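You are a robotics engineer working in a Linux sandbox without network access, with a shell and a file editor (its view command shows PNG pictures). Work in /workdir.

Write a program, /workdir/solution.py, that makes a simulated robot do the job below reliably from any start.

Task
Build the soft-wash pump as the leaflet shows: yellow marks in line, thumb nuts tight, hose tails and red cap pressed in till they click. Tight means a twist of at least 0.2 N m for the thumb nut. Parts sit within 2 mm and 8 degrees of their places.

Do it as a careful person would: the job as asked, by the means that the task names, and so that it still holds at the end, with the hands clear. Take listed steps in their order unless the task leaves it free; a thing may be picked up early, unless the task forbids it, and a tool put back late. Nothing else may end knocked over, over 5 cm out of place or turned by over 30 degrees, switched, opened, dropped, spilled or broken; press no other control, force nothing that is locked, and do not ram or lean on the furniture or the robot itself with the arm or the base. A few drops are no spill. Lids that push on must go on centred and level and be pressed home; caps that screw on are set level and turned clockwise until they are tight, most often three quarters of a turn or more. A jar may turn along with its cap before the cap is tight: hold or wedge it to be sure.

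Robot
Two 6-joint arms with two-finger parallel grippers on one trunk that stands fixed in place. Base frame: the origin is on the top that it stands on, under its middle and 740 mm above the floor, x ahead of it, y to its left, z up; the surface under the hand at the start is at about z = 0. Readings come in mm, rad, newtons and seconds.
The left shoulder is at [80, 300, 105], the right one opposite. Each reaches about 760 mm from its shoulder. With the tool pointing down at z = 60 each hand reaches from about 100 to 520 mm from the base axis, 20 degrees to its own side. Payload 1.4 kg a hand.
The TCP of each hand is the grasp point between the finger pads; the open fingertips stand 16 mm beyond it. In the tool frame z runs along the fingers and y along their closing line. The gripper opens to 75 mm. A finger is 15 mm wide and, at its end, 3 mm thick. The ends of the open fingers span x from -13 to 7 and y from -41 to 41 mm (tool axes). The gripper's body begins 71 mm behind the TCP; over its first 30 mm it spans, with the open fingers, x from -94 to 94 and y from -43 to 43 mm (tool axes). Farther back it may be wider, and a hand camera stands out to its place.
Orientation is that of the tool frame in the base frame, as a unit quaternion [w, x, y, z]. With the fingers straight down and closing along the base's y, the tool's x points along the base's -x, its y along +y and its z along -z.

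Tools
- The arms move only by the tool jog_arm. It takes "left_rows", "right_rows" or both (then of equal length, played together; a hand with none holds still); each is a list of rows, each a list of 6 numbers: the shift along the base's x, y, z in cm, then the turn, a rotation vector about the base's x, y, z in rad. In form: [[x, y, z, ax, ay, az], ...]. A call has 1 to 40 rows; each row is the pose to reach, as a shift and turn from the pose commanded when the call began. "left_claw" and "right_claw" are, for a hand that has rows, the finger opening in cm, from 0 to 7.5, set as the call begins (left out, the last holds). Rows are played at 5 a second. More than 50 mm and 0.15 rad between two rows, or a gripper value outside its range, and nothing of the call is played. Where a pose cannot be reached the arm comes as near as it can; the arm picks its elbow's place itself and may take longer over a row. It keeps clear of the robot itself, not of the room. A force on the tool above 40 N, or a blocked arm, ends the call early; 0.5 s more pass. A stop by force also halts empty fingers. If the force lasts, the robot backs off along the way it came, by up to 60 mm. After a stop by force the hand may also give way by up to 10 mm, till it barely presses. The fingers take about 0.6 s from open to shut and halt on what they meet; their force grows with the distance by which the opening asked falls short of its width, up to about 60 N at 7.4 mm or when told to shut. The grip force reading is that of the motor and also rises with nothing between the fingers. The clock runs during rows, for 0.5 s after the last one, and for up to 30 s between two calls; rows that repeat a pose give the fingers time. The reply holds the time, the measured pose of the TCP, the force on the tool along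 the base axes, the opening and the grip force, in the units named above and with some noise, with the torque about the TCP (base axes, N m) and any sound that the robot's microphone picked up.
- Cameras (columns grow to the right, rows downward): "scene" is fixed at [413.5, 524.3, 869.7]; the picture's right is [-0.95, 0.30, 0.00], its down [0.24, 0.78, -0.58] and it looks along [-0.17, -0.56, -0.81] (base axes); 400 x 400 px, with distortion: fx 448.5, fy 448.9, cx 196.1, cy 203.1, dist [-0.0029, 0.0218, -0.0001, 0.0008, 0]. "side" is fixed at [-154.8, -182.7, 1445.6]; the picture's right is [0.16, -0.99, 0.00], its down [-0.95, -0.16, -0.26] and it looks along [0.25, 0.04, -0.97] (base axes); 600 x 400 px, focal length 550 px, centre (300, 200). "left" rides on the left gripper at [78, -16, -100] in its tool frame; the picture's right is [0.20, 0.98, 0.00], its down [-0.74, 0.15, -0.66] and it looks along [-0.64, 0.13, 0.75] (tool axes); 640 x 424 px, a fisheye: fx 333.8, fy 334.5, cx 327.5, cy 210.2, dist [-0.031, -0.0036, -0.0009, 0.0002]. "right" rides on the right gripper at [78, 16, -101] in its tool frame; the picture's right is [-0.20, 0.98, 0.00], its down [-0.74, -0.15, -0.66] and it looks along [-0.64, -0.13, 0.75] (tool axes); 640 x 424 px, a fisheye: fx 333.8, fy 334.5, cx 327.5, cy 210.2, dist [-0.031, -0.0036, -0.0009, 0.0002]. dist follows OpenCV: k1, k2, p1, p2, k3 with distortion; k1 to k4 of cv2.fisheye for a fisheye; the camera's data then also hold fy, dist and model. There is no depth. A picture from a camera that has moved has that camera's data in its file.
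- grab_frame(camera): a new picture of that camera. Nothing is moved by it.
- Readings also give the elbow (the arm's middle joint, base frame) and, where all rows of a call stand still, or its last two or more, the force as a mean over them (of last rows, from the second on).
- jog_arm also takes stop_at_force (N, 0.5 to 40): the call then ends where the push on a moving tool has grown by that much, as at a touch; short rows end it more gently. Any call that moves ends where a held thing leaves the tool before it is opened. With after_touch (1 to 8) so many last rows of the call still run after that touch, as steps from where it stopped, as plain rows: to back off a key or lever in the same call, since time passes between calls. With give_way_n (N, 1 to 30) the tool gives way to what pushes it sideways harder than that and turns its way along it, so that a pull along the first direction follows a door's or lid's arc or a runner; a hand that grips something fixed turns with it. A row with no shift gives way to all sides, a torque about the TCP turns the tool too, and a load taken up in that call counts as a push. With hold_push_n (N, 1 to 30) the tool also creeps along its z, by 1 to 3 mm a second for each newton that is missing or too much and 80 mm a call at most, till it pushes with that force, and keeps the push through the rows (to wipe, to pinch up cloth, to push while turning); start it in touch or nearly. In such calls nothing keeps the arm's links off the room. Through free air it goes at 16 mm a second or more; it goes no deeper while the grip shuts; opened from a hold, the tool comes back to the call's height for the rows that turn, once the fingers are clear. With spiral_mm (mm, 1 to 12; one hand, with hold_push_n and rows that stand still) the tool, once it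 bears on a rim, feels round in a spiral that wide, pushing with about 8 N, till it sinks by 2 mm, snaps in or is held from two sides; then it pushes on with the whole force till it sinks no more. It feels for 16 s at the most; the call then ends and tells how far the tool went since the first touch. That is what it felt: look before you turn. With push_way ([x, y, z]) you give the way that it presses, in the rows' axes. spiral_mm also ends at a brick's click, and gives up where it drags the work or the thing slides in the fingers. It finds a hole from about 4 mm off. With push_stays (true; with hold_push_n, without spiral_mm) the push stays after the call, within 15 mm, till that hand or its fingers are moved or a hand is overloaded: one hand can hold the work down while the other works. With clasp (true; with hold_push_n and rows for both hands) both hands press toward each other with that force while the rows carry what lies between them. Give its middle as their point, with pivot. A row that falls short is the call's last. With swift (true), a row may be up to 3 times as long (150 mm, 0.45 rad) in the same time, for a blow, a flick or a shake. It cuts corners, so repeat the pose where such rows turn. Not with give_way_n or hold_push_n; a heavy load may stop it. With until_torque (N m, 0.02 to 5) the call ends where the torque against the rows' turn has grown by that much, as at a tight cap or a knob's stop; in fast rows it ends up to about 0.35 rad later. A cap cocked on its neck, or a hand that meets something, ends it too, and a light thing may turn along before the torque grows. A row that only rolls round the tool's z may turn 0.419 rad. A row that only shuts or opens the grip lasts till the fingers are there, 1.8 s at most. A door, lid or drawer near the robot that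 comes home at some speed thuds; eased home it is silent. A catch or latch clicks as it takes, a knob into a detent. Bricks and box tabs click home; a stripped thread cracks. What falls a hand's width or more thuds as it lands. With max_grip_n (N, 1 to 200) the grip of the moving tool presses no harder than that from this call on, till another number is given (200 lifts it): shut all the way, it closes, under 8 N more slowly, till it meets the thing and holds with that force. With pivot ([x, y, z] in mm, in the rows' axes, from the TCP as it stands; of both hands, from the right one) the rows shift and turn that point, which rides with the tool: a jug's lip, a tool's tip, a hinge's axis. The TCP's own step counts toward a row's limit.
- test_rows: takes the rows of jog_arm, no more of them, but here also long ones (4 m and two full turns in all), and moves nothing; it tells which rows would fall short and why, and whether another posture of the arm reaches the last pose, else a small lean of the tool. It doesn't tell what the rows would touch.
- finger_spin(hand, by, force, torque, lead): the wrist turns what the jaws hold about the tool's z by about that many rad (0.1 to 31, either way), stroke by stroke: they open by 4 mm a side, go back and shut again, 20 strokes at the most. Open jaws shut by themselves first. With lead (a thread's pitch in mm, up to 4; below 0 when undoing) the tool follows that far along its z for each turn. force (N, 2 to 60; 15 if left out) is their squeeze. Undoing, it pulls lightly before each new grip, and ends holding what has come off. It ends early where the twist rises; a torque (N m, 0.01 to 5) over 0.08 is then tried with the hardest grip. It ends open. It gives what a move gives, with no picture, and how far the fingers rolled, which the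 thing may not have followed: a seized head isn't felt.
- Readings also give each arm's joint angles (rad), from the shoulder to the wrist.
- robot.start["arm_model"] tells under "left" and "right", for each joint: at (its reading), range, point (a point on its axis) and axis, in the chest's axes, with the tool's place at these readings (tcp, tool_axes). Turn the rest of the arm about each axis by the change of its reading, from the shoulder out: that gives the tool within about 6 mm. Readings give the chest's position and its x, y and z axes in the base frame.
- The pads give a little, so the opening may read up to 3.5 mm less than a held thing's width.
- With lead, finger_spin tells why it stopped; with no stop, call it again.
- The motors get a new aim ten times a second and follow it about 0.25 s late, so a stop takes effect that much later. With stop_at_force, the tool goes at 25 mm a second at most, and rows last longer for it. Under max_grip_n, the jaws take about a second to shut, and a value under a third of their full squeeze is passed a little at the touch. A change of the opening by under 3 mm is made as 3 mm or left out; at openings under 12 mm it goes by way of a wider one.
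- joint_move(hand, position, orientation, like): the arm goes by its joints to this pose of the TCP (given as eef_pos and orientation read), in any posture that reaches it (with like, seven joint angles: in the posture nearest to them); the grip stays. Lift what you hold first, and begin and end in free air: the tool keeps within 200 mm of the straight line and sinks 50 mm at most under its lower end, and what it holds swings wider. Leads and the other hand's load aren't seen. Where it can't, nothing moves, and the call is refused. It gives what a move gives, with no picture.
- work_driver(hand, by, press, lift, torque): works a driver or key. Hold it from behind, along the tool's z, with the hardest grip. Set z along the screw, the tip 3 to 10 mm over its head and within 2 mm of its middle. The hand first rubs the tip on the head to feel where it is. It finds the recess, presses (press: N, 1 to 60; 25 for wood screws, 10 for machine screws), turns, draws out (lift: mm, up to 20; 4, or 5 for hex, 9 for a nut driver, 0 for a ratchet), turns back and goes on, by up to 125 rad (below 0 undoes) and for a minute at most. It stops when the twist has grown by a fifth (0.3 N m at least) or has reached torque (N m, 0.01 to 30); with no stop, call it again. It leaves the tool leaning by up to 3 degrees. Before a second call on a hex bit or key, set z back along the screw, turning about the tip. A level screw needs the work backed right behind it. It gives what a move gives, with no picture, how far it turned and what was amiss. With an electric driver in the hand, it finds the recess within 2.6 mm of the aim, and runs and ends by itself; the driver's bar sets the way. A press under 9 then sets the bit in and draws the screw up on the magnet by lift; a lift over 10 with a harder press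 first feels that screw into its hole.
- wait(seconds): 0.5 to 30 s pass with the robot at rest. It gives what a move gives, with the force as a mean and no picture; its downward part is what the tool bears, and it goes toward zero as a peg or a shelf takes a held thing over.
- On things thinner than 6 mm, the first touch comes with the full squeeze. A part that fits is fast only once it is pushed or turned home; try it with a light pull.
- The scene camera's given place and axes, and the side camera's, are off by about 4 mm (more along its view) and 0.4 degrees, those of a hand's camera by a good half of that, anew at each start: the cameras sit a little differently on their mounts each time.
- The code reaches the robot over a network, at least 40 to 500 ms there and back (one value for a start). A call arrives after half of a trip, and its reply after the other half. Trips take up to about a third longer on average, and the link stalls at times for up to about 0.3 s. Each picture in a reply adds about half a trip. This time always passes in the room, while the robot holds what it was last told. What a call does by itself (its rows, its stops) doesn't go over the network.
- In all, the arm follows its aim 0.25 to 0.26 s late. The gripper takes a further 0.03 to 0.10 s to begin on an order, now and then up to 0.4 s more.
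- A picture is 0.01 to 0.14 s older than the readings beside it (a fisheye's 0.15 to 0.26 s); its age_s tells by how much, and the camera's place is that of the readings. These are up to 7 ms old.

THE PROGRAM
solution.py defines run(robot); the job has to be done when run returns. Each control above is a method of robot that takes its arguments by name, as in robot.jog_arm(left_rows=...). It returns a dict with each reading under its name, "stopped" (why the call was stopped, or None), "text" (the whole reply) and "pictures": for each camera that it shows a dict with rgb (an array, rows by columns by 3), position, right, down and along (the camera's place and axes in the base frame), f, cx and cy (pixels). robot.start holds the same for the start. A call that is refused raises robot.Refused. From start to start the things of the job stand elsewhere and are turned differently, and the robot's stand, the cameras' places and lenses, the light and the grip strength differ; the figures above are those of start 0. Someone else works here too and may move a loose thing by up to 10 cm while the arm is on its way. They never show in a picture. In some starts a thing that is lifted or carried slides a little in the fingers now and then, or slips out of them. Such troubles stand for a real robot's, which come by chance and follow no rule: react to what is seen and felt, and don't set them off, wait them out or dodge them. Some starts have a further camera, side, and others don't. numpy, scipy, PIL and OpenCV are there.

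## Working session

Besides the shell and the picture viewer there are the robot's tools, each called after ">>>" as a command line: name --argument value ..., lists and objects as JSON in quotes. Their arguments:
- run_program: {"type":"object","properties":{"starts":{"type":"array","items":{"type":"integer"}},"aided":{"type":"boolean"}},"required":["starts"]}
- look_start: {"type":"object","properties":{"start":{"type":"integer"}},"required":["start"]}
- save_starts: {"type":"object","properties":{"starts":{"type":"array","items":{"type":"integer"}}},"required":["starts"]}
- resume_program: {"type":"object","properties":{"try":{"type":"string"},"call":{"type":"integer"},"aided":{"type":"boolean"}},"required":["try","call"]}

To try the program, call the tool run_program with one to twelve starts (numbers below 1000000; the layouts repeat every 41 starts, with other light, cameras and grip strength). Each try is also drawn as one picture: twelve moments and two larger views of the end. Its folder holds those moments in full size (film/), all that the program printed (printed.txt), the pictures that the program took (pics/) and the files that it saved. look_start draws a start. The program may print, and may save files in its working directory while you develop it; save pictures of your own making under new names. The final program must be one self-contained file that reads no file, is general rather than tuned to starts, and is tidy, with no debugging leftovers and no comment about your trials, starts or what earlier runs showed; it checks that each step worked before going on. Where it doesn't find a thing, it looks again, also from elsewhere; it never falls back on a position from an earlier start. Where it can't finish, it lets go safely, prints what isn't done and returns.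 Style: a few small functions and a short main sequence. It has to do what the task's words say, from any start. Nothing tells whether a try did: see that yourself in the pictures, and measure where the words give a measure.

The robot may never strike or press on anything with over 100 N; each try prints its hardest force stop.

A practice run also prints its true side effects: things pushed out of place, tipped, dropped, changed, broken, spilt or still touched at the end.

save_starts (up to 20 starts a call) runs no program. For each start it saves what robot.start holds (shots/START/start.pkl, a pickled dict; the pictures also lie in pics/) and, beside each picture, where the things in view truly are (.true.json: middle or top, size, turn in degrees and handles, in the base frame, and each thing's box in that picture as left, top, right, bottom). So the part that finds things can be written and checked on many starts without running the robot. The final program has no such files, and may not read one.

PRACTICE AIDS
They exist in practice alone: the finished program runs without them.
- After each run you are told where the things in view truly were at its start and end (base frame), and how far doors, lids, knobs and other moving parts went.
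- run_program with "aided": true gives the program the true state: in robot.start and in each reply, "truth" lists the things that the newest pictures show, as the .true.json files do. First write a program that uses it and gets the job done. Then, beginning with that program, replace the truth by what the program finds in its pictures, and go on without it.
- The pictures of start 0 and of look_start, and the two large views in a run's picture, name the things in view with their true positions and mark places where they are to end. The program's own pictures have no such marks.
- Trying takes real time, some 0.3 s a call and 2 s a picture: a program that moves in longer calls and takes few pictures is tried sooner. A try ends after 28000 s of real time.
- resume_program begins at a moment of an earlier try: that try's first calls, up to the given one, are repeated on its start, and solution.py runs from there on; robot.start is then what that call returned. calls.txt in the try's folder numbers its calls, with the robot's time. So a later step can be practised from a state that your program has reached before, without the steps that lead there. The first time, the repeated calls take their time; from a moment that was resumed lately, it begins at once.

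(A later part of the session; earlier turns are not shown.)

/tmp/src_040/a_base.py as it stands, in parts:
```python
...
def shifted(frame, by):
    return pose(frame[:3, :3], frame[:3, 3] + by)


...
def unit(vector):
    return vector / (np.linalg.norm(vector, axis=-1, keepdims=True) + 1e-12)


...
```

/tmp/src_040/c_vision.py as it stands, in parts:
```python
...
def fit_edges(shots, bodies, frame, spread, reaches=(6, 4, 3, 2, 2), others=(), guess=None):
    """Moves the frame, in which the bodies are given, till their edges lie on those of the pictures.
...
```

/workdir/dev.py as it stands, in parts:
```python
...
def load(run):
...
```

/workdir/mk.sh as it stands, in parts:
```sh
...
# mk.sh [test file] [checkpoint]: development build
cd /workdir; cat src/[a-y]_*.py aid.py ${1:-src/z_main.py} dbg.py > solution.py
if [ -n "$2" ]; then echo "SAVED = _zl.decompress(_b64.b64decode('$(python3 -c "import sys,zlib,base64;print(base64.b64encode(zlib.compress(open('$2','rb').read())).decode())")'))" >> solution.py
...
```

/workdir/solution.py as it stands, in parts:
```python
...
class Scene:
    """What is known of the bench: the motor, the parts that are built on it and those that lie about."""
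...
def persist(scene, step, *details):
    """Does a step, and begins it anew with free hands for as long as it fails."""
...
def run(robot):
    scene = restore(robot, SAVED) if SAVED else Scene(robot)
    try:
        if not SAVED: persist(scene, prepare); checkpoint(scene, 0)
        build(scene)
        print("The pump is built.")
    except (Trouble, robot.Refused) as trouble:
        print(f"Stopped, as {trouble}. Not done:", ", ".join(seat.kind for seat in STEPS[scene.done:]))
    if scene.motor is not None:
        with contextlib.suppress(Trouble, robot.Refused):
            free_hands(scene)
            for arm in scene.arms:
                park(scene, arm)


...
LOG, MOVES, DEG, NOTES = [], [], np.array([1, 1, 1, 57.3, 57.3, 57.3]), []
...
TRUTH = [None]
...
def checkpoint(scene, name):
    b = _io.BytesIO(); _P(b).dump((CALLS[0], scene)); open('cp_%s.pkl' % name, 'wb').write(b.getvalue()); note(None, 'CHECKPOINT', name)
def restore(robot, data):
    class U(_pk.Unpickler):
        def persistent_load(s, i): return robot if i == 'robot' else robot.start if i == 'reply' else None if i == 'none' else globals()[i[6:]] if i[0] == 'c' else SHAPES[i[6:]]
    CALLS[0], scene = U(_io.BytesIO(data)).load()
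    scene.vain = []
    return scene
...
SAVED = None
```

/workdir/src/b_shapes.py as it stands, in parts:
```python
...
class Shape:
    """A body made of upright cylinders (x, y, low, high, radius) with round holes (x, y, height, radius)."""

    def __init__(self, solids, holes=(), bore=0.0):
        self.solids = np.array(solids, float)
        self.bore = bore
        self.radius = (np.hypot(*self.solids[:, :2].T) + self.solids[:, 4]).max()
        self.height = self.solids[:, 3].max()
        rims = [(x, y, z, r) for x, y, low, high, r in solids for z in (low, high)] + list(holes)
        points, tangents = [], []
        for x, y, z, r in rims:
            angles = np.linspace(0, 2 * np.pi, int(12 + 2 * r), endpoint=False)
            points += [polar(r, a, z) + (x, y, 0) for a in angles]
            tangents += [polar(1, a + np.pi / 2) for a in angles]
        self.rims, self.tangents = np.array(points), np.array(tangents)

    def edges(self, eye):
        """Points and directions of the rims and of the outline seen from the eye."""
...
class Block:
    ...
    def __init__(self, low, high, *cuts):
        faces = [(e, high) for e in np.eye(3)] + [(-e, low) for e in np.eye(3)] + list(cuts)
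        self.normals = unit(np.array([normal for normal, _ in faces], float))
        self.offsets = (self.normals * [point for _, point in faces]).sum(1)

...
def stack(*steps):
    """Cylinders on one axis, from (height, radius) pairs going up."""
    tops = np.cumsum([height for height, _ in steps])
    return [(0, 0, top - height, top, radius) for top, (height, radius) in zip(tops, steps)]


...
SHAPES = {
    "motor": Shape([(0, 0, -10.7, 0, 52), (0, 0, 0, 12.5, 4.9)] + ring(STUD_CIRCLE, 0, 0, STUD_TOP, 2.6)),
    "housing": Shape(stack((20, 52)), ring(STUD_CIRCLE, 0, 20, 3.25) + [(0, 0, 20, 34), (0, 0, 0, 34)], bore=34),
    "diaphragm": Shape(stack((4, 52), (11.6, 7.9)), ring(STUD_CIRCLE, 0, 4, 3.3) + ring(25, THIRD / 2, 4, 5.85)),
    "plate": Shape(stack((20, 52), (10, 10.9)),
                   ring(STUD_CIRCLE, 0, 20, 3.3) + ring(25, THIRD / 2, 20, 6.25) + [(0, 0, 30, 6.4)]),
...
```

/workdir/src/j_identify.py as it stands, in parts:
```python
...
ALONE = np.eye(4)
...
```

View /workdir/v/a.png

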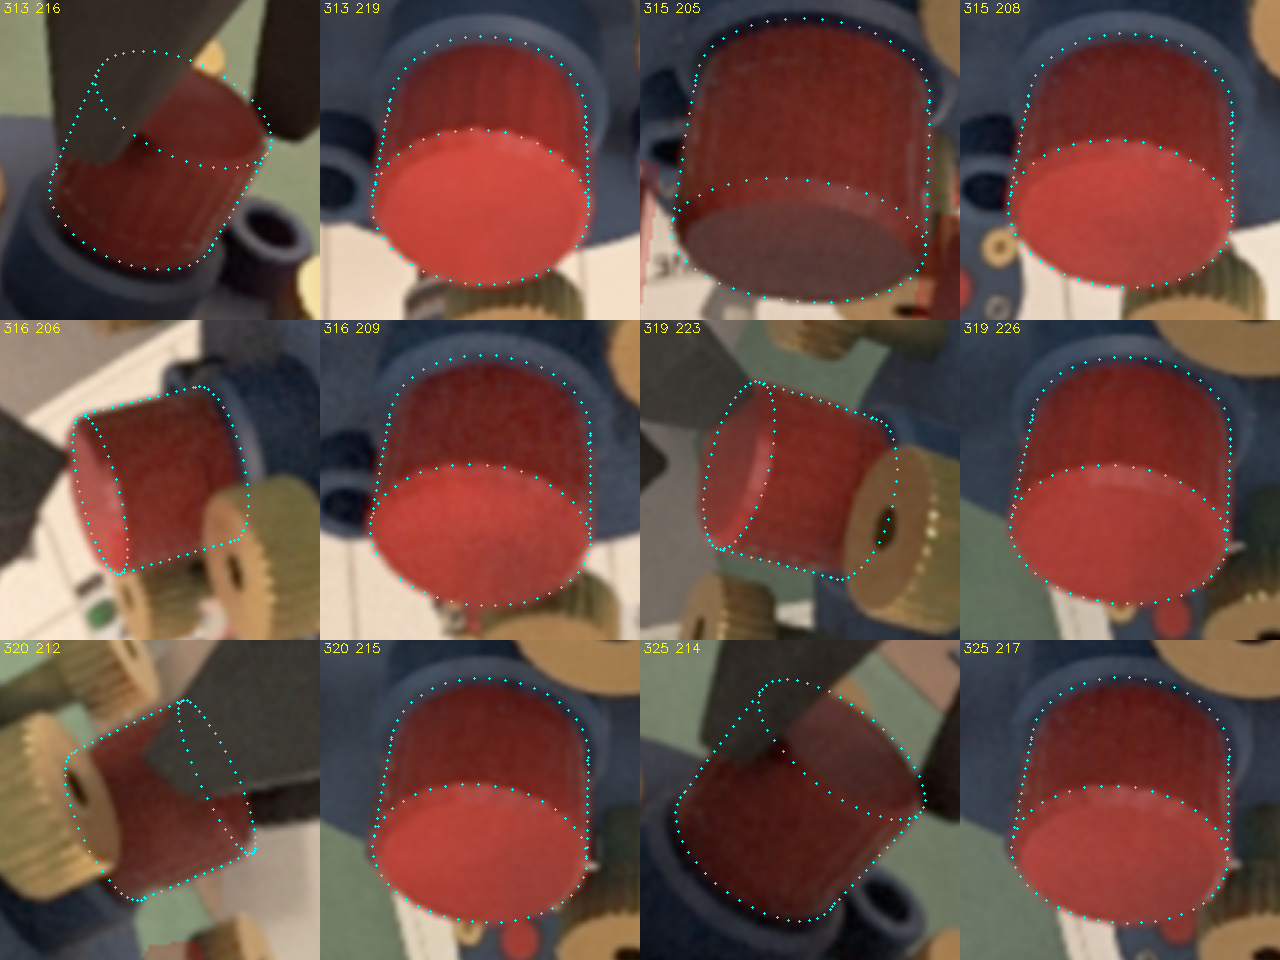

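```bash
cd /workdir && cat > q41.py <<'E'
from dev import *
import itertools
data=[]
for d in sorted(glob.glob('runs/04[34]_start*')):
    arms,L=load(d.split('/')[1])
    LOG=pickle.load(open(d+'/log.pkl','rb'))[1]
    for n,e in enumerate(LOG):
        if e.get('fits') and e['fits'][-1][0][0][0]=='cap' and len(e['fits'][-1][0])==1 and any(t.startswith(('locate cap','SEATED cap')) for t in e['text']):
            sh=L[n]; data.append((d[-3:],n,sh,e['fits'][-1][1],'S' if any(t.startswith('SEATED') for t in e['text']) else 'L'))
print(len(data))
def score(shape):
    out={'S':[],'L':[]}
    for r,n,sh,f,k in data:
        fit=fit_edges([sh],[(shape,ALONE)],f,[3,3,3,.02,.02,.02],(3,2,2))
        out[k].append(fit.share)
    return [round(float(np.mean(v)),3) for v in out.values()]
print('old',score(SHAPES['cap']))
for h,rt,R in itertools.product((22.0,22.5,23.0),(13.6,14.0,14.4),(15.6,)):
    print(h,rt,R,score(Shape(stack((h,R)),[(0,0,24,rt)])))
E
python3 q41.py; grep -n "\.height\|\.radius\|\.solids" src/[c-z]*.py | cut -c1-190
```

```text
142
old [0.664, 0.652]
22.0 13.6 15.6 [0.682, 0.674]
22.0 14.0 15.6 [0.673, 0.662]
22.0 14.4 15.6 [0.605, 0.592]
22.5 13.6 15.6 [0.661, 0.654]
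22.5 14.0 15.6 [0.641, 0.631]
22.5 14.4 15.6 [0.6, 0.587]
23.0 13.6 15.6 [0.591, 0.607]
23.0 14.0 15.6 [0.594, 0.612]
23.0 14.4 15.6 [0.595, 0.604]
src/f_scene.py:32:        return apply(self.frame, UP * self.shape.height / 2)
src/f_scene.py:83:        return [tool for tool in self.vain if np.linalg.norm(tool[:3, 3] - thing.middle) < thing.shape.radius + 25]
src/f_scene.py:93:                size = np.hypot(shape.radius, shape.height) + enough
src/j_identify.py:11:    shape, hues = COATS.get(kind) or (SHAPES[kind], [KINDS[kind].hue] * len(SHAPES[kind].solids))
src/j_identify.py:26:    rims = apply(frame, [[(x, y, z) + r * circle for z in (low, high)] for x, y, low, high, r in shape.solids])
src/j_identify.py:47:        corner, mask = silhouette(shot, thing.frame, thing.shape, [1] * len(thing.shape.solids))
src/j_identify.py:55:    middle, total = apply(frame, UP * SHAPES[kind].height / 2), 0
src/j_identify.py:120:        if level == RACK_TOP and len(shape.solids) > 1:
src/j_identify.py:121:            yield [shape.resting(0, 0, np.r_[place[:2], level - min(shape.solids[0, 3], 11)])]
src/j_identify.py:154:    foot = thing.middle - UP * thing.shape.height / 2
src/j_identify.py:176:    view, hues = TopView(shots, middle, reach, SHAPES[kind].solids[0, 3]), hues_of(kind)
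src/l_grasps.py:57:    room = scene.gaps(spots + 5 * UP, 0.0, scene.bodies(thing), 200, floor=False) - thing.shape.radius
src/l_grasps.py:153:        skew = np.arcsin(np.abs(frames[:, :3, 1] @ thing.frame[:3, 2])) - LEVEL * (hold.width == thing.shape.height)
src/l_grasps.py:156:    half, options = thing.shape.height / 2, []
src/l_grasps.py:157:    holds = [Hold(low, high, 2 * radius) for _, _, low, high, radius in thing.shape.solids]
src/n_seating.py:33:    lever, size = np.eye(6), np.hypot(shape.radius, shape.height / 2)
src/p_pressing.py:13:    ledge, point = LEDGES[kind], frame[:3, 3] + UP * LEDGES[kind].height
src/p_pressing.py:16:    poses = (AROUND @ np.array([pose(turn, UP * (ledge.height + 2) - tip) for turn, tip in zip(turns, tips)])[:, None])
src/p_pressing.py:58:    bear_down(arm, tool, apply(inv(at), UP * ledge.height))
```

```bash
cd /workdir && python3 - <<'E'
s=open('q41.py').read()
s=s[:s.index('for h,rt,R')]+'''for h,rt,R,zt in itertools.product((21.5,22.0),(13.4,13.8),(15.5,15.8),(24,)):
    print(h,rt,R,zt,score(Shape(stack((h,R)),[(0,0,zt,rt)])))
print('two', score(Shape(stack((22,15.6),(2,13.7)))))
arms,L=load('044_start322')
for shape in (SHAPES['cap'],Shape(stack((22,15.6)),[(0,0,24,13.7)])):
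  for n in (202,203,204):
    sh=L[n]; f=sh.e['fits'][-1][1]
    for dz in (-4,0,4,8):
        g=shifted(f,unit(sh.frame[:3,3]-f[:3,3])*dz); fit=fit_edges([sh],[(shape,ALONE)],g,[3,3,3,.02,.02,.02])
        print('%.1f/%.2f'%(fit.frame[2,3],fit.share),end=' ')
    print()
'''
open('q41.py','w').write(s)
E
python3 q41.py; sed -n 145,165p src/l_grasps.py; cat src/p_pressing.py
```

```text
142
old [0.664, 0.652]
21.5 13.4 15.5 24 [0.621, 0.591]
21.5 13.4 15.8 24 [0.625, 0.605]
21.5 13.8 15.5 24 [0.657, 0.611]
21.5 13.8 15.8 24 [0.666, 0.638]
22.0 13.4 15.5 24 [0.663, 0.653]
22.0 13.4 15.8 24 [0.648, 0.666]
22.0 13.8 15.5 24 [0.676, 0.659]
22.0 13.8 15.8 24 [0.693, 0.702]
two [0.631, 0.622]
-6.6/0.77 -5.4/0.73 -4.8/0.71 -3.9/0.70 
-12.3/0.80 -12.0/0.84 -11.6/0.82 -5.1/0.67 
-11.5/0.84 -11.3/0.84 -11.0/0.86 -10.8/0.87 
-4.8/0.61 -4.1/0.60 -3.4/0.60 4.4/0.85 
-11.1/0.61 -10.7/0.61 -7.6/0.57 -4.0/0.58 
-10.3/0.65 -10.0/0.64 -9.8/0.63 2.7/0.88 
        frames[:, :3, 3] = apply(thing.frame, np.outer(height, UP)) - frames[:, :3, 2] * depth[:, None] - 2.5 * frames[:, :3, 0]
        return frames

    def cost(values, arm, hold):
        frames = tools(values)
        paths = arm.solve(np.concatenate([pose(None, UP * height) @ frames for height in (0, 15, HOVER)]))
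        clear = scene.clearance(arm, paths, hold.width + PICK_SLACK, others=scene.other(arm).home)
        clear = np.minimum(clear, 40 * arm.chain.room(paths) - 1).reshape(3, -1).min(0)
        skew = np.arcsin(np.abs(frames[:, :3, 1] @ thing.frame[:3, 2])) - LEVEL * (hold.width == thing.shape.height)
        return 4 * skew ** 2 + 4 * values[1] ** 2 - clear.clip(None, 3.5) + shunned(scene, thing, frames) / 4

    half, options = thing.shape.height / 2, []
    holds = [Hold(low, high, 2 * radius) for _, _, low, high, radius in thing.shape.solids]
    for arm, hold in itertools.product(scene.arms, holds + [Hold(half - 4, half + 4, 2 * half)]):
        bounds = [(-np.pi, np.pi), (-0.5, 0.5), (-1.1, 1.1), (hold.low + 3, hold.high - 3), (8, 13)]
        best = differential_evolution(cost, bounds, (arm, hold), "randtobest1bin", 30, 20, polish=False, vectorized=True,
                                      updating="deferred", seed=scene.dice)
        note(None, 'RESCUE', arm.name, hold.width, best.fun, best.x)
        options.append((best.fun, Move(arm, inv(thing.frame) @ tools(best.x)[0], hold, None)))
    least, move = min(options, key=lambda option: option[0])
    return move if least < 2 else None


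# ---------------------------------------------------------------- pressing the cap and the hose tails home

# The height of the face that the fingertips bear on, and the width of what they hold above it.
Ledge = namedtuple("Ledge", "height width")
LEDGES = {"cap": Ledge(23.5, 0.0), "tail": Ledge(21.5, 11.4)}
HARDEST_PUSH = 34.0


def plan_press(scene, kind, frame):
    """The arm, and its tool's pose in the part's axes, that bear down on the part with the least strain."""
    ledge, point = LEDGES[kind], frame[:3, 3] + UP * LEDGES[kind].height
    turns = [rot((0, -pitch, 0)) @ TOOL_DOWN for pitch in np.arange(-0.8, 0.85, 0.1)]
    tips = [min((turn @ (x, 0, FINGER[0, 0]) for x in (FINGER[0, 1], FINGER_EDGE)), key=lambda tip: tip[2]) for turn in turns]
    poses = (AROUND @ np.array([pose(turn, UP * (ledge.height + 2) - tip) for turn, tip in zip(turns, tips)])[:, None])
    options = []
    for arm in scene.arms:
        costs = strain(scene, arm, frame @ poses, [ledge.width + 10] * 2, 25, scene.bodies())
        for at, cost in zip(poses[costs < NEVER], costs[costs < NEVER]):
            angles = arm.solve(frame @ at)
            bend = arm.bend(angles, apply(inv(frame @ at), point), -UP * HARDEST_PUSH)
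            if arm.chain.room(angles + bend) > 0:
                options.append((cost + 20 * np.linalg.norm(bend), arm, at))
    if not options:
        raise Trouble(f"the hands have no room to press the {kind}")
    note(None, 'press plan', min(options, key=lambda option: option[0])[0], len(options))
    return min(options, key=lambda option: option[0])[1:]


def bear_down(arm, tool, point):
    """Pushes straight down at a point of the tool, harder and harder till there is a click; then eases off."""
    for force in np.linspace(4, HARDEST_PUSH, 11):
        sunk = tool[2, 3] - arm.tool()[2, 3]
        angles = arm.solve(shifted(tool, -UP * sunk))
        aim = angles + arm.bend(angles, point, -UP * force)
        if arm.clicks or sunk > 12 or not arm.play([*arm.stretch(arm.aim, aim), *(aim + arm.tremor([0.006] * 3)), aim, aim]):
            break
        note(None, 'press', force, between(tool, arm.tool()) * DEG, arm.force, arm.gap)
    arm.play([*arm.stretch(arm.aim, arm.angles, 0.5), arm.angles])


def press_home(scene, seat):
    """Presses the part that stands in its seat till it clicks."""
    if any(arm.clicks for arm in scene.arms):
        return
    ledge, start = LEDGES[seat.kind], shifted(seat.frame, UP * seat.slide)
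    arm, at = plan_press(scene, seat.kind, scene.motor.frame @ start)
    note(None, 'PRESS', arm.name, np.arctan2(-at[2, 0], -at[2, 2]))
    take_turn(scene, arm, ledge.width + 10)
    shot = look_from(scene, arm, arm.solve(shifted(scene.motor.frame @ start @ at, UP * 25)))
    tool = sight_pump(scene, shot).frame @ start @ at
    arm.glide(shifted(tool, 4 * UP), 4)
    arm.settle(0.012, 8)
    tool = sight_pump(scene, look(scene, arm)).frame @ start @ at
    arm.reach(tool)
    arm.grip(0)
    bear_down(arm, tool, apply(inv(at), UP * ledge.height))
    arm.grip(ledge.width + 10)
    arm.glide(shifted(tool, UP * 25))
    if height_over_seat(scene, [arm], seat, 1.5) > 1.5 or not arm.clicks:
        raise Trouble(f"the {seat.kind} did not click")
```

```bash
cd /workdir && python3 - <<'E'
s=open('q41.py').read()
s=s[:s.index('for h,rt,R')]+'''for h,rt,R,zt in itertools.product((22.0,22.3),(13.7,13.9,14.1),(15.7,15.9),(24,)):
    print(h,rt,R,zt,score(Shape(stack((h,R)),[(0,0,zt,rt)])))
'''
open('q41.py','w').write(s)
E
python3 q41.py; grep -n '"cap"' src/*.py | cut -c1-200
```

```text
142
old [0.664, 0.652]
22.0 13.7 15.7 24 [0.692, 0.689]
22.0 13.7 15.9 24 [0.685, 0.699]
22.0 13.9 15.7 24 [0.693, 0.692]
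22.0 13.9 15.9 24 [0.697, 0.708]
22.0 14.1 15.7 24 [0.681, 0.674]
22.0 14.1 15.9 24 [0.702, 0.707]
22.3 13.7 15.7 24 [0.68, 0.685]
22.3 13.7 15.9 24 [0.683, 0.701]
22.3 13.9 15.7 24 [0.683, 0.682]
22.3 13.9 15.9 24 [0.694, 0.71]
22.3 14.1 15.7 24 [0.663, 0.657]
22.3 14.1 15.9 24 [0.689, 0.701]
src/b_shapes.py:124:    "cap": Shape(stack((23.3, 15.6))),
src/b_shapes.py:146:    "cap": Kind("red", 0.82, [0, LEVEL]),
src/k_seats.py:18:    Seat("cap", standing((0, 0, 80)), 7, 2),
src/l_grasps.py:10:         "tail": Hold(10, 22, 16.5), "cap": Hold(0, 24, 31.6)}
src/p_pressing.py:7:LEDGES = {"cap": Ledge(23.5, 0.0), "tail": Ledge(21.5, 11.4)}
```

```bash
cd /workdir && cp -r src /tmp/src_044 && python3 - <<'E'
p='src/b_shapes.py'; s=open(p).read()
s=s.replace('"cap": Shape(stack((23.3, 15.6))),','"cap": Shape(stack((22, 15.9)), [(0, 0, 24, 14)]),')
s=s.replace('''        self.height = self.solids[:, 3].max()
''','')
s=s.replace('''        self.rims, self.tangents = np.array(points), np.array(tangents)
''','''        self.rims, self.tangents = np.array(points), np.array(tangents)
        self.height = self.rims[:, 2].max()
''')
s=s.replace('"""A body made of upright cylinders (x, y, low, high, radius) with round holes (x, y, height, radius)."""','"""A body made of upright cylinders (x, y, low, high, radius), with further circles (x, y, height, radius) on it."""')
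s=s.replace('def __init__(self, solids, holes=(), bore=0.0):','def __init__(self, solids, circles=(), bore=0.0):').replace('+ list(holes)','+ list(circles)')
open(p,'w').write(s)
E
cat > fin.py <<'E'
# builds the final solution.py from src/, without the development hooks
import glob,re,sys
s=''.join(open(f).read() for f in sorted(glob.glob('/workdir/src/[a-z]_*.py')))
s=s.replace("restore(robot, SAVED) if SAVED else Scene(robot)","Scene(robot)").replace("if not SAVED: persist(scene, prepare); checkpoint(scene, 0)","persist(scene, prepare)")
out=[l for l in s.split('\n') if not re.match(r'\s*(if .*: )?(note|checkpoint)\(',l)]
s='\n'.join(out)
assert not re.search(r'\b(note|checkpoint|SAVED|DEG|truth|TRUTH)\b',s), re.findall(r'.*\b(?:note|checkpoint|SAVED|DEG|truth)\b.*',s)
open(sys.argv[1] if len(sys.argv)>1 else '/workdir/solution.py','w').write(s)
compile(s,'solution.py','exec')
E
python3 fin.py /tmp/final.py; wc /tmp/final.py; sed -n 1,96p /tmp/final.py; cat src/d_chain.py src/e_arm.py | grep -v "^\s*note("
```

```text
  2263  14335 112238 /tmp/final.py
"""Builds the soft-wash pump with two soft arms, guided by the hand cameras.

Lengths are in mm, angles in rad. A pose is a 4 x 4 matrix. The frame of a part has its origin in
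the middle of the face that goes down in the pump, and z up along its axis.
"""
import contextlib
import copy
import functools
import itertools
from collections import namedtuple

import cv2
import numpy as np
from scipy.optimize import differential_evolution, least_squares
from scipy.spatial.transform import Rotation

HANDS = ("left", "right")
UP = np.array([0.0, 0.0, 1.0])
TOOL_DOWN = np.diag([-1.0, 1.0, -1.0])
THIRD = 2 * np.pi / 3


# ---------------------------------------------------------------- geometry

def rot(vector):
    return cv2.Rodrigues(np.array(vector, float))[0]


def rotvec(matrix):
    return Rotation.from_matrix(matrix).as_rotvec()


def pose(turn=None, place=(0, 0, 0)):
    out = np.eye(4)
    out[:3, :3] = np.eye(3) if turn is None else turn
    out[:3, 3] = place
    return out


def inv(frame):
    return pose(frame[:3, :3].T, -frame[:3, 3] @ frame[:3, :3])


def apply(frame, points):
    return np.asarray(points, float) @ frame[:3, :3].T + frame[:3, 3]


def shifted(frame, by):
    return pose(frame[:3, :3], frame[:3, 3] + by)


def twisted(frame, twist):
    """The frame shifted by twist[:3] and turned about its own origin by twist[3:]."""
    return pose(rot(twist[3:]) @ frame[:3, :3], frame[:3, 3] + twist[:3])


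def between(start, end):
    return np.r_[end[:3, 3] - start[:3, 3], rotvec(end[:3, :3] @ start[:3, :3].T)]


def turned(frame, vector, about):
    return pose(rot(vector), about) @ shifted(frame, -np.asarray(about, float))


def unit(vector):
    return vector / (np.linalg.norm(vector, axis=-1, keepdims=True) + 1e-12)


def polar(radius, angle, height=0.0):
    return np.array([radius * np.cos(angle), radius * np.sin(angle), height])


def heading(vector):
    return np.arctan2(vector[1], vector[0])


def wrap(angle, period=2 * np.pi):
    return (angle + period / 2) % period - period / 2


def standing(place, yaw=0.0):
    return pose(rot(UP * yaw), place)


def aligned(frame, axis):
    """The frame turned the shortest way about its origin so that its z lies along the axis."""
    cross = np.cross(frame[:3, 2], axis)
    angle = np.arctan2(np.linalg.norm(cross), frame[:3, 2] @ axis)
    way = unit(cross) if np.linalg.norm(cross) > 1e-9 else frame[:3, 0]
    return twisted(frame, np.r_[0, 0, 0, way * angle])


def lean(frame):
    return np.arccos(np.clip(frame[2, 2], -1, 1))



# ---------------------------------------------------------------- kinematics

def spins(axis, angles):
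    """Turns about the x, y or z axis (0, 1, 2), one for each angle."""
    out = np.zeros(np.shape(angles) + (3, 3))
    i, j = (axis + 1) % 3, (axis + 2) % 3
    out[..., axis, axis] = 1
    out[..., i, i] = out[..., j, j] = np.cos(angles)
    out[..., j, i] = np.sin(angles)
    out[..., i, j] = -out[..., j, i]
    return out


class Chain:
    """The six joints of an arm. All angles are zero with the arm straight up, and count about z, y, y, y, x, z."""

    AXES = (2, 1, 1, 1, 0, 2)
    LEAST_BEND = 0.45

    def __init__(self, model, chest):
        used = [0, 1, 3, 4, 5, 6]
        at, ranges, points, axes = (np.array(model[key], float)[used] for key in ("at", "range", "point", "axis"))
        zero = np.array([0, 0, 0, 0, np.pi / 2, 0])
        moved, joints, signs = np.eye(4), [], []
        for k in range(6):
            joints.append(apply(moved, points[k]) + chest)
            signs.append(np.sign((moved[:3, :3] @ axes[k])[self.AXES[k]]))
            moved = moved @ turned(np.eye(4), unit(axes[k]) * (zero[k] - at[k]), points[k])
        self.limits = np.sort((ranges - zero[:, None]) * np.array(signs)[:, None], axis=1)
        self.limits[2, 0] = self.LEAST_BEND
        self.base = joints[0] * (1, 1, 0)
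        wrist = np.array([joints[5][0], self.base[1], joints[4][2]])
        path = [self.base, *joints[1:4], wrist, wrist, apply(moved, model["tcp"]) + chest]
        self.links = np.diff(path, axis=0) * (1, 0, 1)

    def joints(self, angles):
        """The turn of the tool, and the places of the base, shoulder, elbow, wrist (three) and tool."""
        angles = np.asarray(angles)
        turn, places = np.eye(3), [np.broadcast_to(self.base, angles.shape[:-1] + (3,))]
        for k, axis in enumerate(self.AXES):
            turn = turn @ spins(axis, angles[..., k])
            places.append(places[-1] + turn @ self.links[k])
        return turn, np.stack(places, -2)

    def forward(self, angles):
        turn, places = self.joints(angles)
        out = np.zeros(turn.shape[:-2] + (4, 4))
        out[..., :3, :3], out[..., :3, 3], out[..., 3, 3] = turn, places[..., -1, :], 1
        return out

    def inverse(self, frames):
        """The angles for tool poses; out of reach, the elbow's lies beyond its limit."""
        wrist = frames[..., :3, 3] - frames[..., :3, :3] @ self.links[5] - self.base
        swing = np.arctan2(wrist[..., 1], wrist[..., 0])
        local = spins(2, -swing) @ frames[..., :3, :3]
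        pitch = np.arctan2(local[..., 0, 2], local[..., 2, 2]) % (2 * np.pi)
        side = -np.arcsin(np.clip(local[..., 1, 2], -1, 1))
        roll = np.arctan2(local[..., 1, 0], local[..., 1, 1])
        out = np.hypot(wrist[..., 0], wrist[..., 1]) - self.links[0, 0] - self.links[3, 2] * np.sin(pitch)
        rise = wrist[..., 2] - self.links[0, 2] - self.links[3, 2] * np.cos(pitch)
        upper, fore = np.linalg.norm(self.links[1:3], axis=1)
        bend = np.arccos(np.clip((out ** 2 + rise ** 2 - upper ** 2 - fore ** 2) / (2 * upper * fore), -1, 1))
        shoulder = np.arctan2(out, rise) - np.arctan2(fore * np.sin(bend), upper + fore * np.cos(bend))
        elbow = np.where(bend > 0, bend - np.arctan2(self.links[2, 0], self.links[2, 2]), -1.0)
        return np.stack([swing, shoulder, elbow, pitch - shoulder - elbow, side, roll], -1)

    def room(self, angles):
        """How far the joint that is nearest to a limit is from it; a nearly straight elbow counts as a limit."""
        return np.minimum(angles - self.limits[:, 0], self.limits[:, 1] - angles).min(-1)


# ---------------------------------------------------------------- the arms

FINGER = np.array([(16, -3, 2), (-10, -32, 7), (-45, -88, 21), (-54, -100, 24), (-68, -100, 24)], float)
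FINGER_EDGE = 7.0


def finger_balls():
    """Balls (x, y, z, radius) that fill a finger, whose sections are (z, least x, thickness)."""
    balls = []
    for z in (14.5, 11, 7, 2, -4, -12, -22, -33, -45, -57):
        least, thick = (np.interp(-z, -FINGER[:, 0], FINGER[:, k]) for k in (1, 2))
        radius = max(1.5, thick / 2)
        balls += [(x, radius, z, radius) for x in np.linspace(least + radius, FINGER_EDGE - radius, 3 if z > 5 else 5)]
    for z in np.arange(-14, -68, -6.5):
        least, thick = (np.interp(-z, -FINGER[:, 0], FINGER[:, k]) for k in (1, 2))
        balls += [(FINGER_EDGE - 2, 2, z, 2), (FINGER_EDGE - 2, thick - 2, z, 2), (least + 2, 2, z, 2)]
    return np.array(balls)


def finger_blocks():
    blocks = []
    for (front, least, thin), (back, wide, thick) in zip(FINGER[:2], FINGER[1:]):
        blocks.append(Block((wide, 0, back), (FINGER_EDGE, thick, front),
                            ((back - front, 0, least - wide), (least, 0, front)),
                            ((0, front - back, thick - thin), (0, thin, front))))
    return blocks


FINGER_BALLS, FINGER_BLOCKS = finger_balls(), finger_blocks()
BODY_BALLS = np.array([(x, y, -76, 12) for x in np.linspace(-88, -3, 6) for y in (-34, -12, 12, 34)]
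                      + [(-44, 0, z, 32) for z in (-105, -135)] + [(-86, 0, -90, 18)]
                      + [(x, 0, -112, 16) for x in (5, 30, 55)], float)


class Arm:
    """An arm's moves and readings, and the errors between these readings and the room."""

    # joint zeros, camera shift and turn, sag of joints 2 to 5, shift and turn of the arm's foot
    SPREAD = np.r_[[0.04] * 6, [2.5] * 3, [0.005] * 3, [0.008] * 4, 8, 8, 3, 0.015, 0.015, 0.003]
    USUAL = np.r_[np.zeros(12), 0.004, 0.008, 0.003, 0.01, np.zeros(6)]
    SHAKE = np.array([0.8, 1.0, -1.0, 1.0, 1.0, 1.0])
    STIFFNESS = 1000 * np.array([80, 80, 80, 12, 12, 11.0])

    def __init__(self, robot, name):
        self.robot, self.name = robot, name
        self.side = 1 if name == "left" else -1
        self.chain = Chain(robot.start["arm_model"][name], np.array(robot.start["chest position"]))
        self.errors, self.clicks = self.USUAL, 0
        self.take(robot.start)
        self.aim = self.angles
        self.mount = inv(self.chain.forward(self.angles)) @ Shot(robot.start["pictures"][name]).read
        self.held = self.home = self.mat_colour = None

    def take(self, reply):
        turn = Rotation.from_quat(np.roll(reply[self.name + "_orientation"], -1)).as_matrix()
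        self.angles = self.chain.inverse(pose(turn, reply[self.name + "_eef_pos"]))
        self.gap = reply[self.name + "_finger_gap"]
        self.force = np.array(reply[self.name + "_wrist_force"])
        self.clicks += any(sound in reply.get("text", "") for sound in ("snap", "click"))
        self.reply = reply

    def slack(self, angles, errors):
        """How far the joints truly are from their readings: their zeros, and their sag under the arm's weight."""
        turn, places = self.chain.joints(angles)
        hand = places[..., 4, :] + 60 * turn[..., 2]
        pitch = spins(2, angles[..., 0])
        side = pitch @ spins(1, angles[..., 1:4].sum(-1))

        def lever(joint, weight, axis=pitch[..., 1]):
            return (np.cross(weight - places[..., joint, :], -UP) * axis).sum(-1)

        elbow, wrist = places[..., 2, :], places[..., 3, :]
        levers = [(lever(1, hand) + 0.8 * lever(1, wrist) + 0.8 * lever(1, elbow)) / 400,
                  (lever(2, hand) + 0.8 * lever(2, wrist)) / 300, lever(3, hand) / 130, lever(4, hand, side[..., 0]) / 60]
        out = np.zeros(angles.shape) + errors[:6]
        out[..., 1:5] += np.stack(levers, -1) * errors[12:16]
        return out

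    def foot(self, errors):
        return turned(pose(None, errors[16:19]), errors[19:22], self.chain.base)

    def tool(self, angles=None, errors=None):
        """Where the tool truly is at these readings."""
        angles = self.angles if angles is None else angles
        errors = self.errors if errors is None else errors
        return self.foot(errors) @ self.chain.forward(angles + self.slack(angles, errors))

    def lens(self, errors=None):
        return twisted(self.mount, (self.errors if errors is None else errors)[6:12])

    def solve(self, frames):
        """The readings at which the tool truly has these poses."""
        angles = self.chain.inverse(inv(self.foot(self.errors)) @ frames)
        return angles - self.slack(angles, self.errors)

    def within_limits(self, angles):
        return np.clip(angles, *(self.chain.limits + (0.05, -0.05)).T)

    def bend(self, angles, point, force):
        """How far the joints' aim has to lie beyond the angles for a point of the tool to push with the force."""
        places = self.tool(angles + 1e-3 * np.eye(7, 6))[:, :3] @ np.r_[point, 1]
        return (places[:6] - places[6]) @ force / 1e-3 / self.STIFFNESS

    def rows(self, path):
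        start = self.chain.forward(self.aim)
        rows = [between(start, frame) * (0.1, 0.1, 0.1, 1, 1, 1) for frame in self.chain.forward(np.array(path))]
        return {self.name + "_rows": np.array(rows).tolist()}

    def may_reach(self, frame):
        """Whether the robot lets the tool come to this pose, which it does not close to its own body."""
        inward = 6 * unit(self.chain.base - frame[:3, 3])
        text = self.robot.test_rows(**self.rows(np.linspace(self.aim, self.solve(shifted(frame, inward)), 5)[1:]))["text"]
        return "body" not in text or "no clear posture" not in text

    def play(self, path, **options):
        """Plays joint angles as rows; tells whether all of them were played."""
        for first in range(0, len(path), 40):
            part = path[first:first + 40]
            self.take(self.robot.jog_arm(**self.rows(part), **options))
            if self.reply["stopped"] or "out of reach" in self.reply["text"] or "the measured one" in self.reply["text"]:
                self.aim = self.angles
                return False
            self.aim = part[-1]
        return True

    def stretch(self, start, end, pace=1.0):
        """Joint angles from start to end, in steps that one row may take."""
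        frames = self.chain.forward(np.linspace(start, end, 9))
        steps = np.abs([between(a, b) for a, b in zip(frames, frames[1:])])
        size = max(np.linalg.norm(steps[:, :3], axis=1).max() / 42, np.linalg.norm(steps[:, 3:], axis=1).max() / 0.135)
        return np.linspace(start, end, int(8 * size / pace) + 2)[1:]

    def sweep(self, *stops, pace=1.0):
        stops = (self.aim,) + stops
        rows = []
        for start, end in zip(stops, stops[1:]):
            if np.abs(end - start).max() > 1e-6:
                steps = self.stretch(start, end, pace)
                before = steps[-2] if len(steps) > 1 else start
                rows += [0.6 * start + 0.4 * steps[0], *steps[:-1], 0.35 * before + 0.65 * end, end]
        return self.play(rows + [stops[-1]])

    def tremor(self, sizes):
        """Small swings of all joints, to and fro from row to row."""
        return np.outer(np.asarray(sizes) * (-1) ** np.arange(len(sizes)), self.SHAKE)

    def settle(self, size=0.02, count=10):
        """Shakes the joints free of their friction, less and less, and takes where they come to rest for their aim.

        Tells whether that could be done, which it can't while the hand bears on something.
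        """
        self.play(self.aim + self.tremor(np.r_[np.linspace(size, 0, count + 1), 0]))
        miss, free = self.angles - self.aim, self.force[2] < 3.5
        self.aim = self.aim + free * miss * np.interp(np.abs(miss), (0.002, 0.008), (0.5, 1))
        return free

    def glide(self, frame, step=8.0, shake=0.008, **options):
        """Moves the tool straight to the pose, with a tremor that keeps the joints from sticking."""
        start = self.tool(self.aim)
        twist = between(start, frame)
        count = int(max(np.linalg.norm(twist[:3]) / step, np.linalg.norm(twist[3:]) / 0.08)) + 2
        path = self.solve(np.array([twisted(start, twist * share) for share in np.linspace(0, 1, count + 1)[1:]]))
        return self.play([*(path + self.tremor([shake] * count)), path[-1]], **options)

    def away_from(self, frame):
        return np.linalg.norm(self.tool()[:3, 3] - frame[:3, 3])

    def reach(self, frame):
        """Brings the tool to the pose as exactly as the joints' friction allows; tells whether nothing was in its way."""
        for attempt in range(5):
            if (attempt and not self.settle(0.014, 6)) or not self.glide(frame, 4):
                return False
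            if self.away_from(frame) < 1.5 + 0.2 * attempt:
                break
        return True

    def grip(self, gap, rows=4, **options):
        self.play([self.aim] * rows, **{self.name + "_claw": float(np.clip(gap, 0, 75)) / 10}, **options)

    def shot(self):
        shot = Shot(self.robot.grab_frame(camera=self.name)["pictures"][self.name])
        shot.arm, shot.angles, shot.gap = self, self.angles, self.gap
        shot.frame = self.lens()
        shot.masked = self.own_outline(shot)
        return shot.placed()

    def own_outline(self, shot):
        """The pixels that the hand covers, in a shot whose frame is given in the tool's axes."""
        blocks = [[(x, y, z) for x in (9, -100) for y in (-46, 0, 46) for z in (-65, -110)]]
        for side, sections in itertools.product((-1, 1), zip(FINGER, FINGER[1:])):
            blocks.append([(x, side * (self.gap / 2 + y), z) for z, least, thick in sections
                           for x in (least, FINGER_EDGE) for y in (0, thick)])
        mask = np.zeros(shot.masked.shape, np.uint8)
        for block in blocks:
            cv2.fillConvexPoly(mask, cv2.convexHull(shot.project(block).round().astype(np.int32)), 1)
        return cv2.dilate(mask, np.ones((7, 7))) > 0

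    def fingers(self, gap):
        """The fingers as bodies in the tool's axes."""
        return [(block, pose(np.diag([1, side, 1]), (0, side * gap / 2, 0))) for side in (-1, 1) for block in FINGER_BLOCKS]

    def body(self):
        """The fingers, the hand and the arm as bodies in the room."""
        centres, radii = self.balls(self.angles, self.gap)
        fingers = [(block, self.tool() @ at) for block, at in self.fingers(self.gap + 1)]
        return fingers + [(Balls(centres[radii > 9], radii[radii > 9]), np.eye(4))]

    def load(self):
        return None if self.held is None else self.held.shape.balls(self.held.frame)

    def balls(self, angles, gap, load=None):
        """The middles of balls that fill the hand and the arm at these readings, and their radii."""
        fingers = FINGER_BALLS + (0, gap / 2, 0, 0)
        hand = np.vstack([fingers, fingers * (1, -1, 1, 1), BODY_BALLS, (88, -18 * self.side, -108, 21)])
        hand = hand if load is None else np.vstack([load, hand])
        turn, places = self.chain.joints(angles + self.slack(angles, self.errors))
        middles = places[..., 6:, :] + hand[:, :3] @ np.swapaxes(turn, -1, -2)
        links = np.r_[np.eye(7)[3:5], np.linspace(np.eye(7)[2], np.eye(7)[3], 5)[:-1]] @ places
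        motor = places[..., 4, :] + 64 * unit(np.cross(places[..., 4, :] - places[..., 3, :], spins(2, angles[..., 0])[..., 1]))
        middles = np.concatenate([middles, motor[..., None, :], links], -2)
        return apply(self.foot(self.errors), middles), np.r_[hand[:, 3], 44, 50, 46, [44] * 4]

    def keep_out(self, angles=None):
        """Balls that the other arm has to keep out of."""
        angles = self.aim if angles is None else angles
        centres, radii = self.balls(angles, self.gap, self.load())
        few = (radii > 13) | (np.arange(len(radii)) % 5 == 0)
        upper = np.linspace(*self.chain.joints(angles)[1][1:3], 4)
        return np.r_[centres[few], upper], np.r_[radii[few] + np.where(radii[few] > 40, 40, 25), [95] * 4]
```

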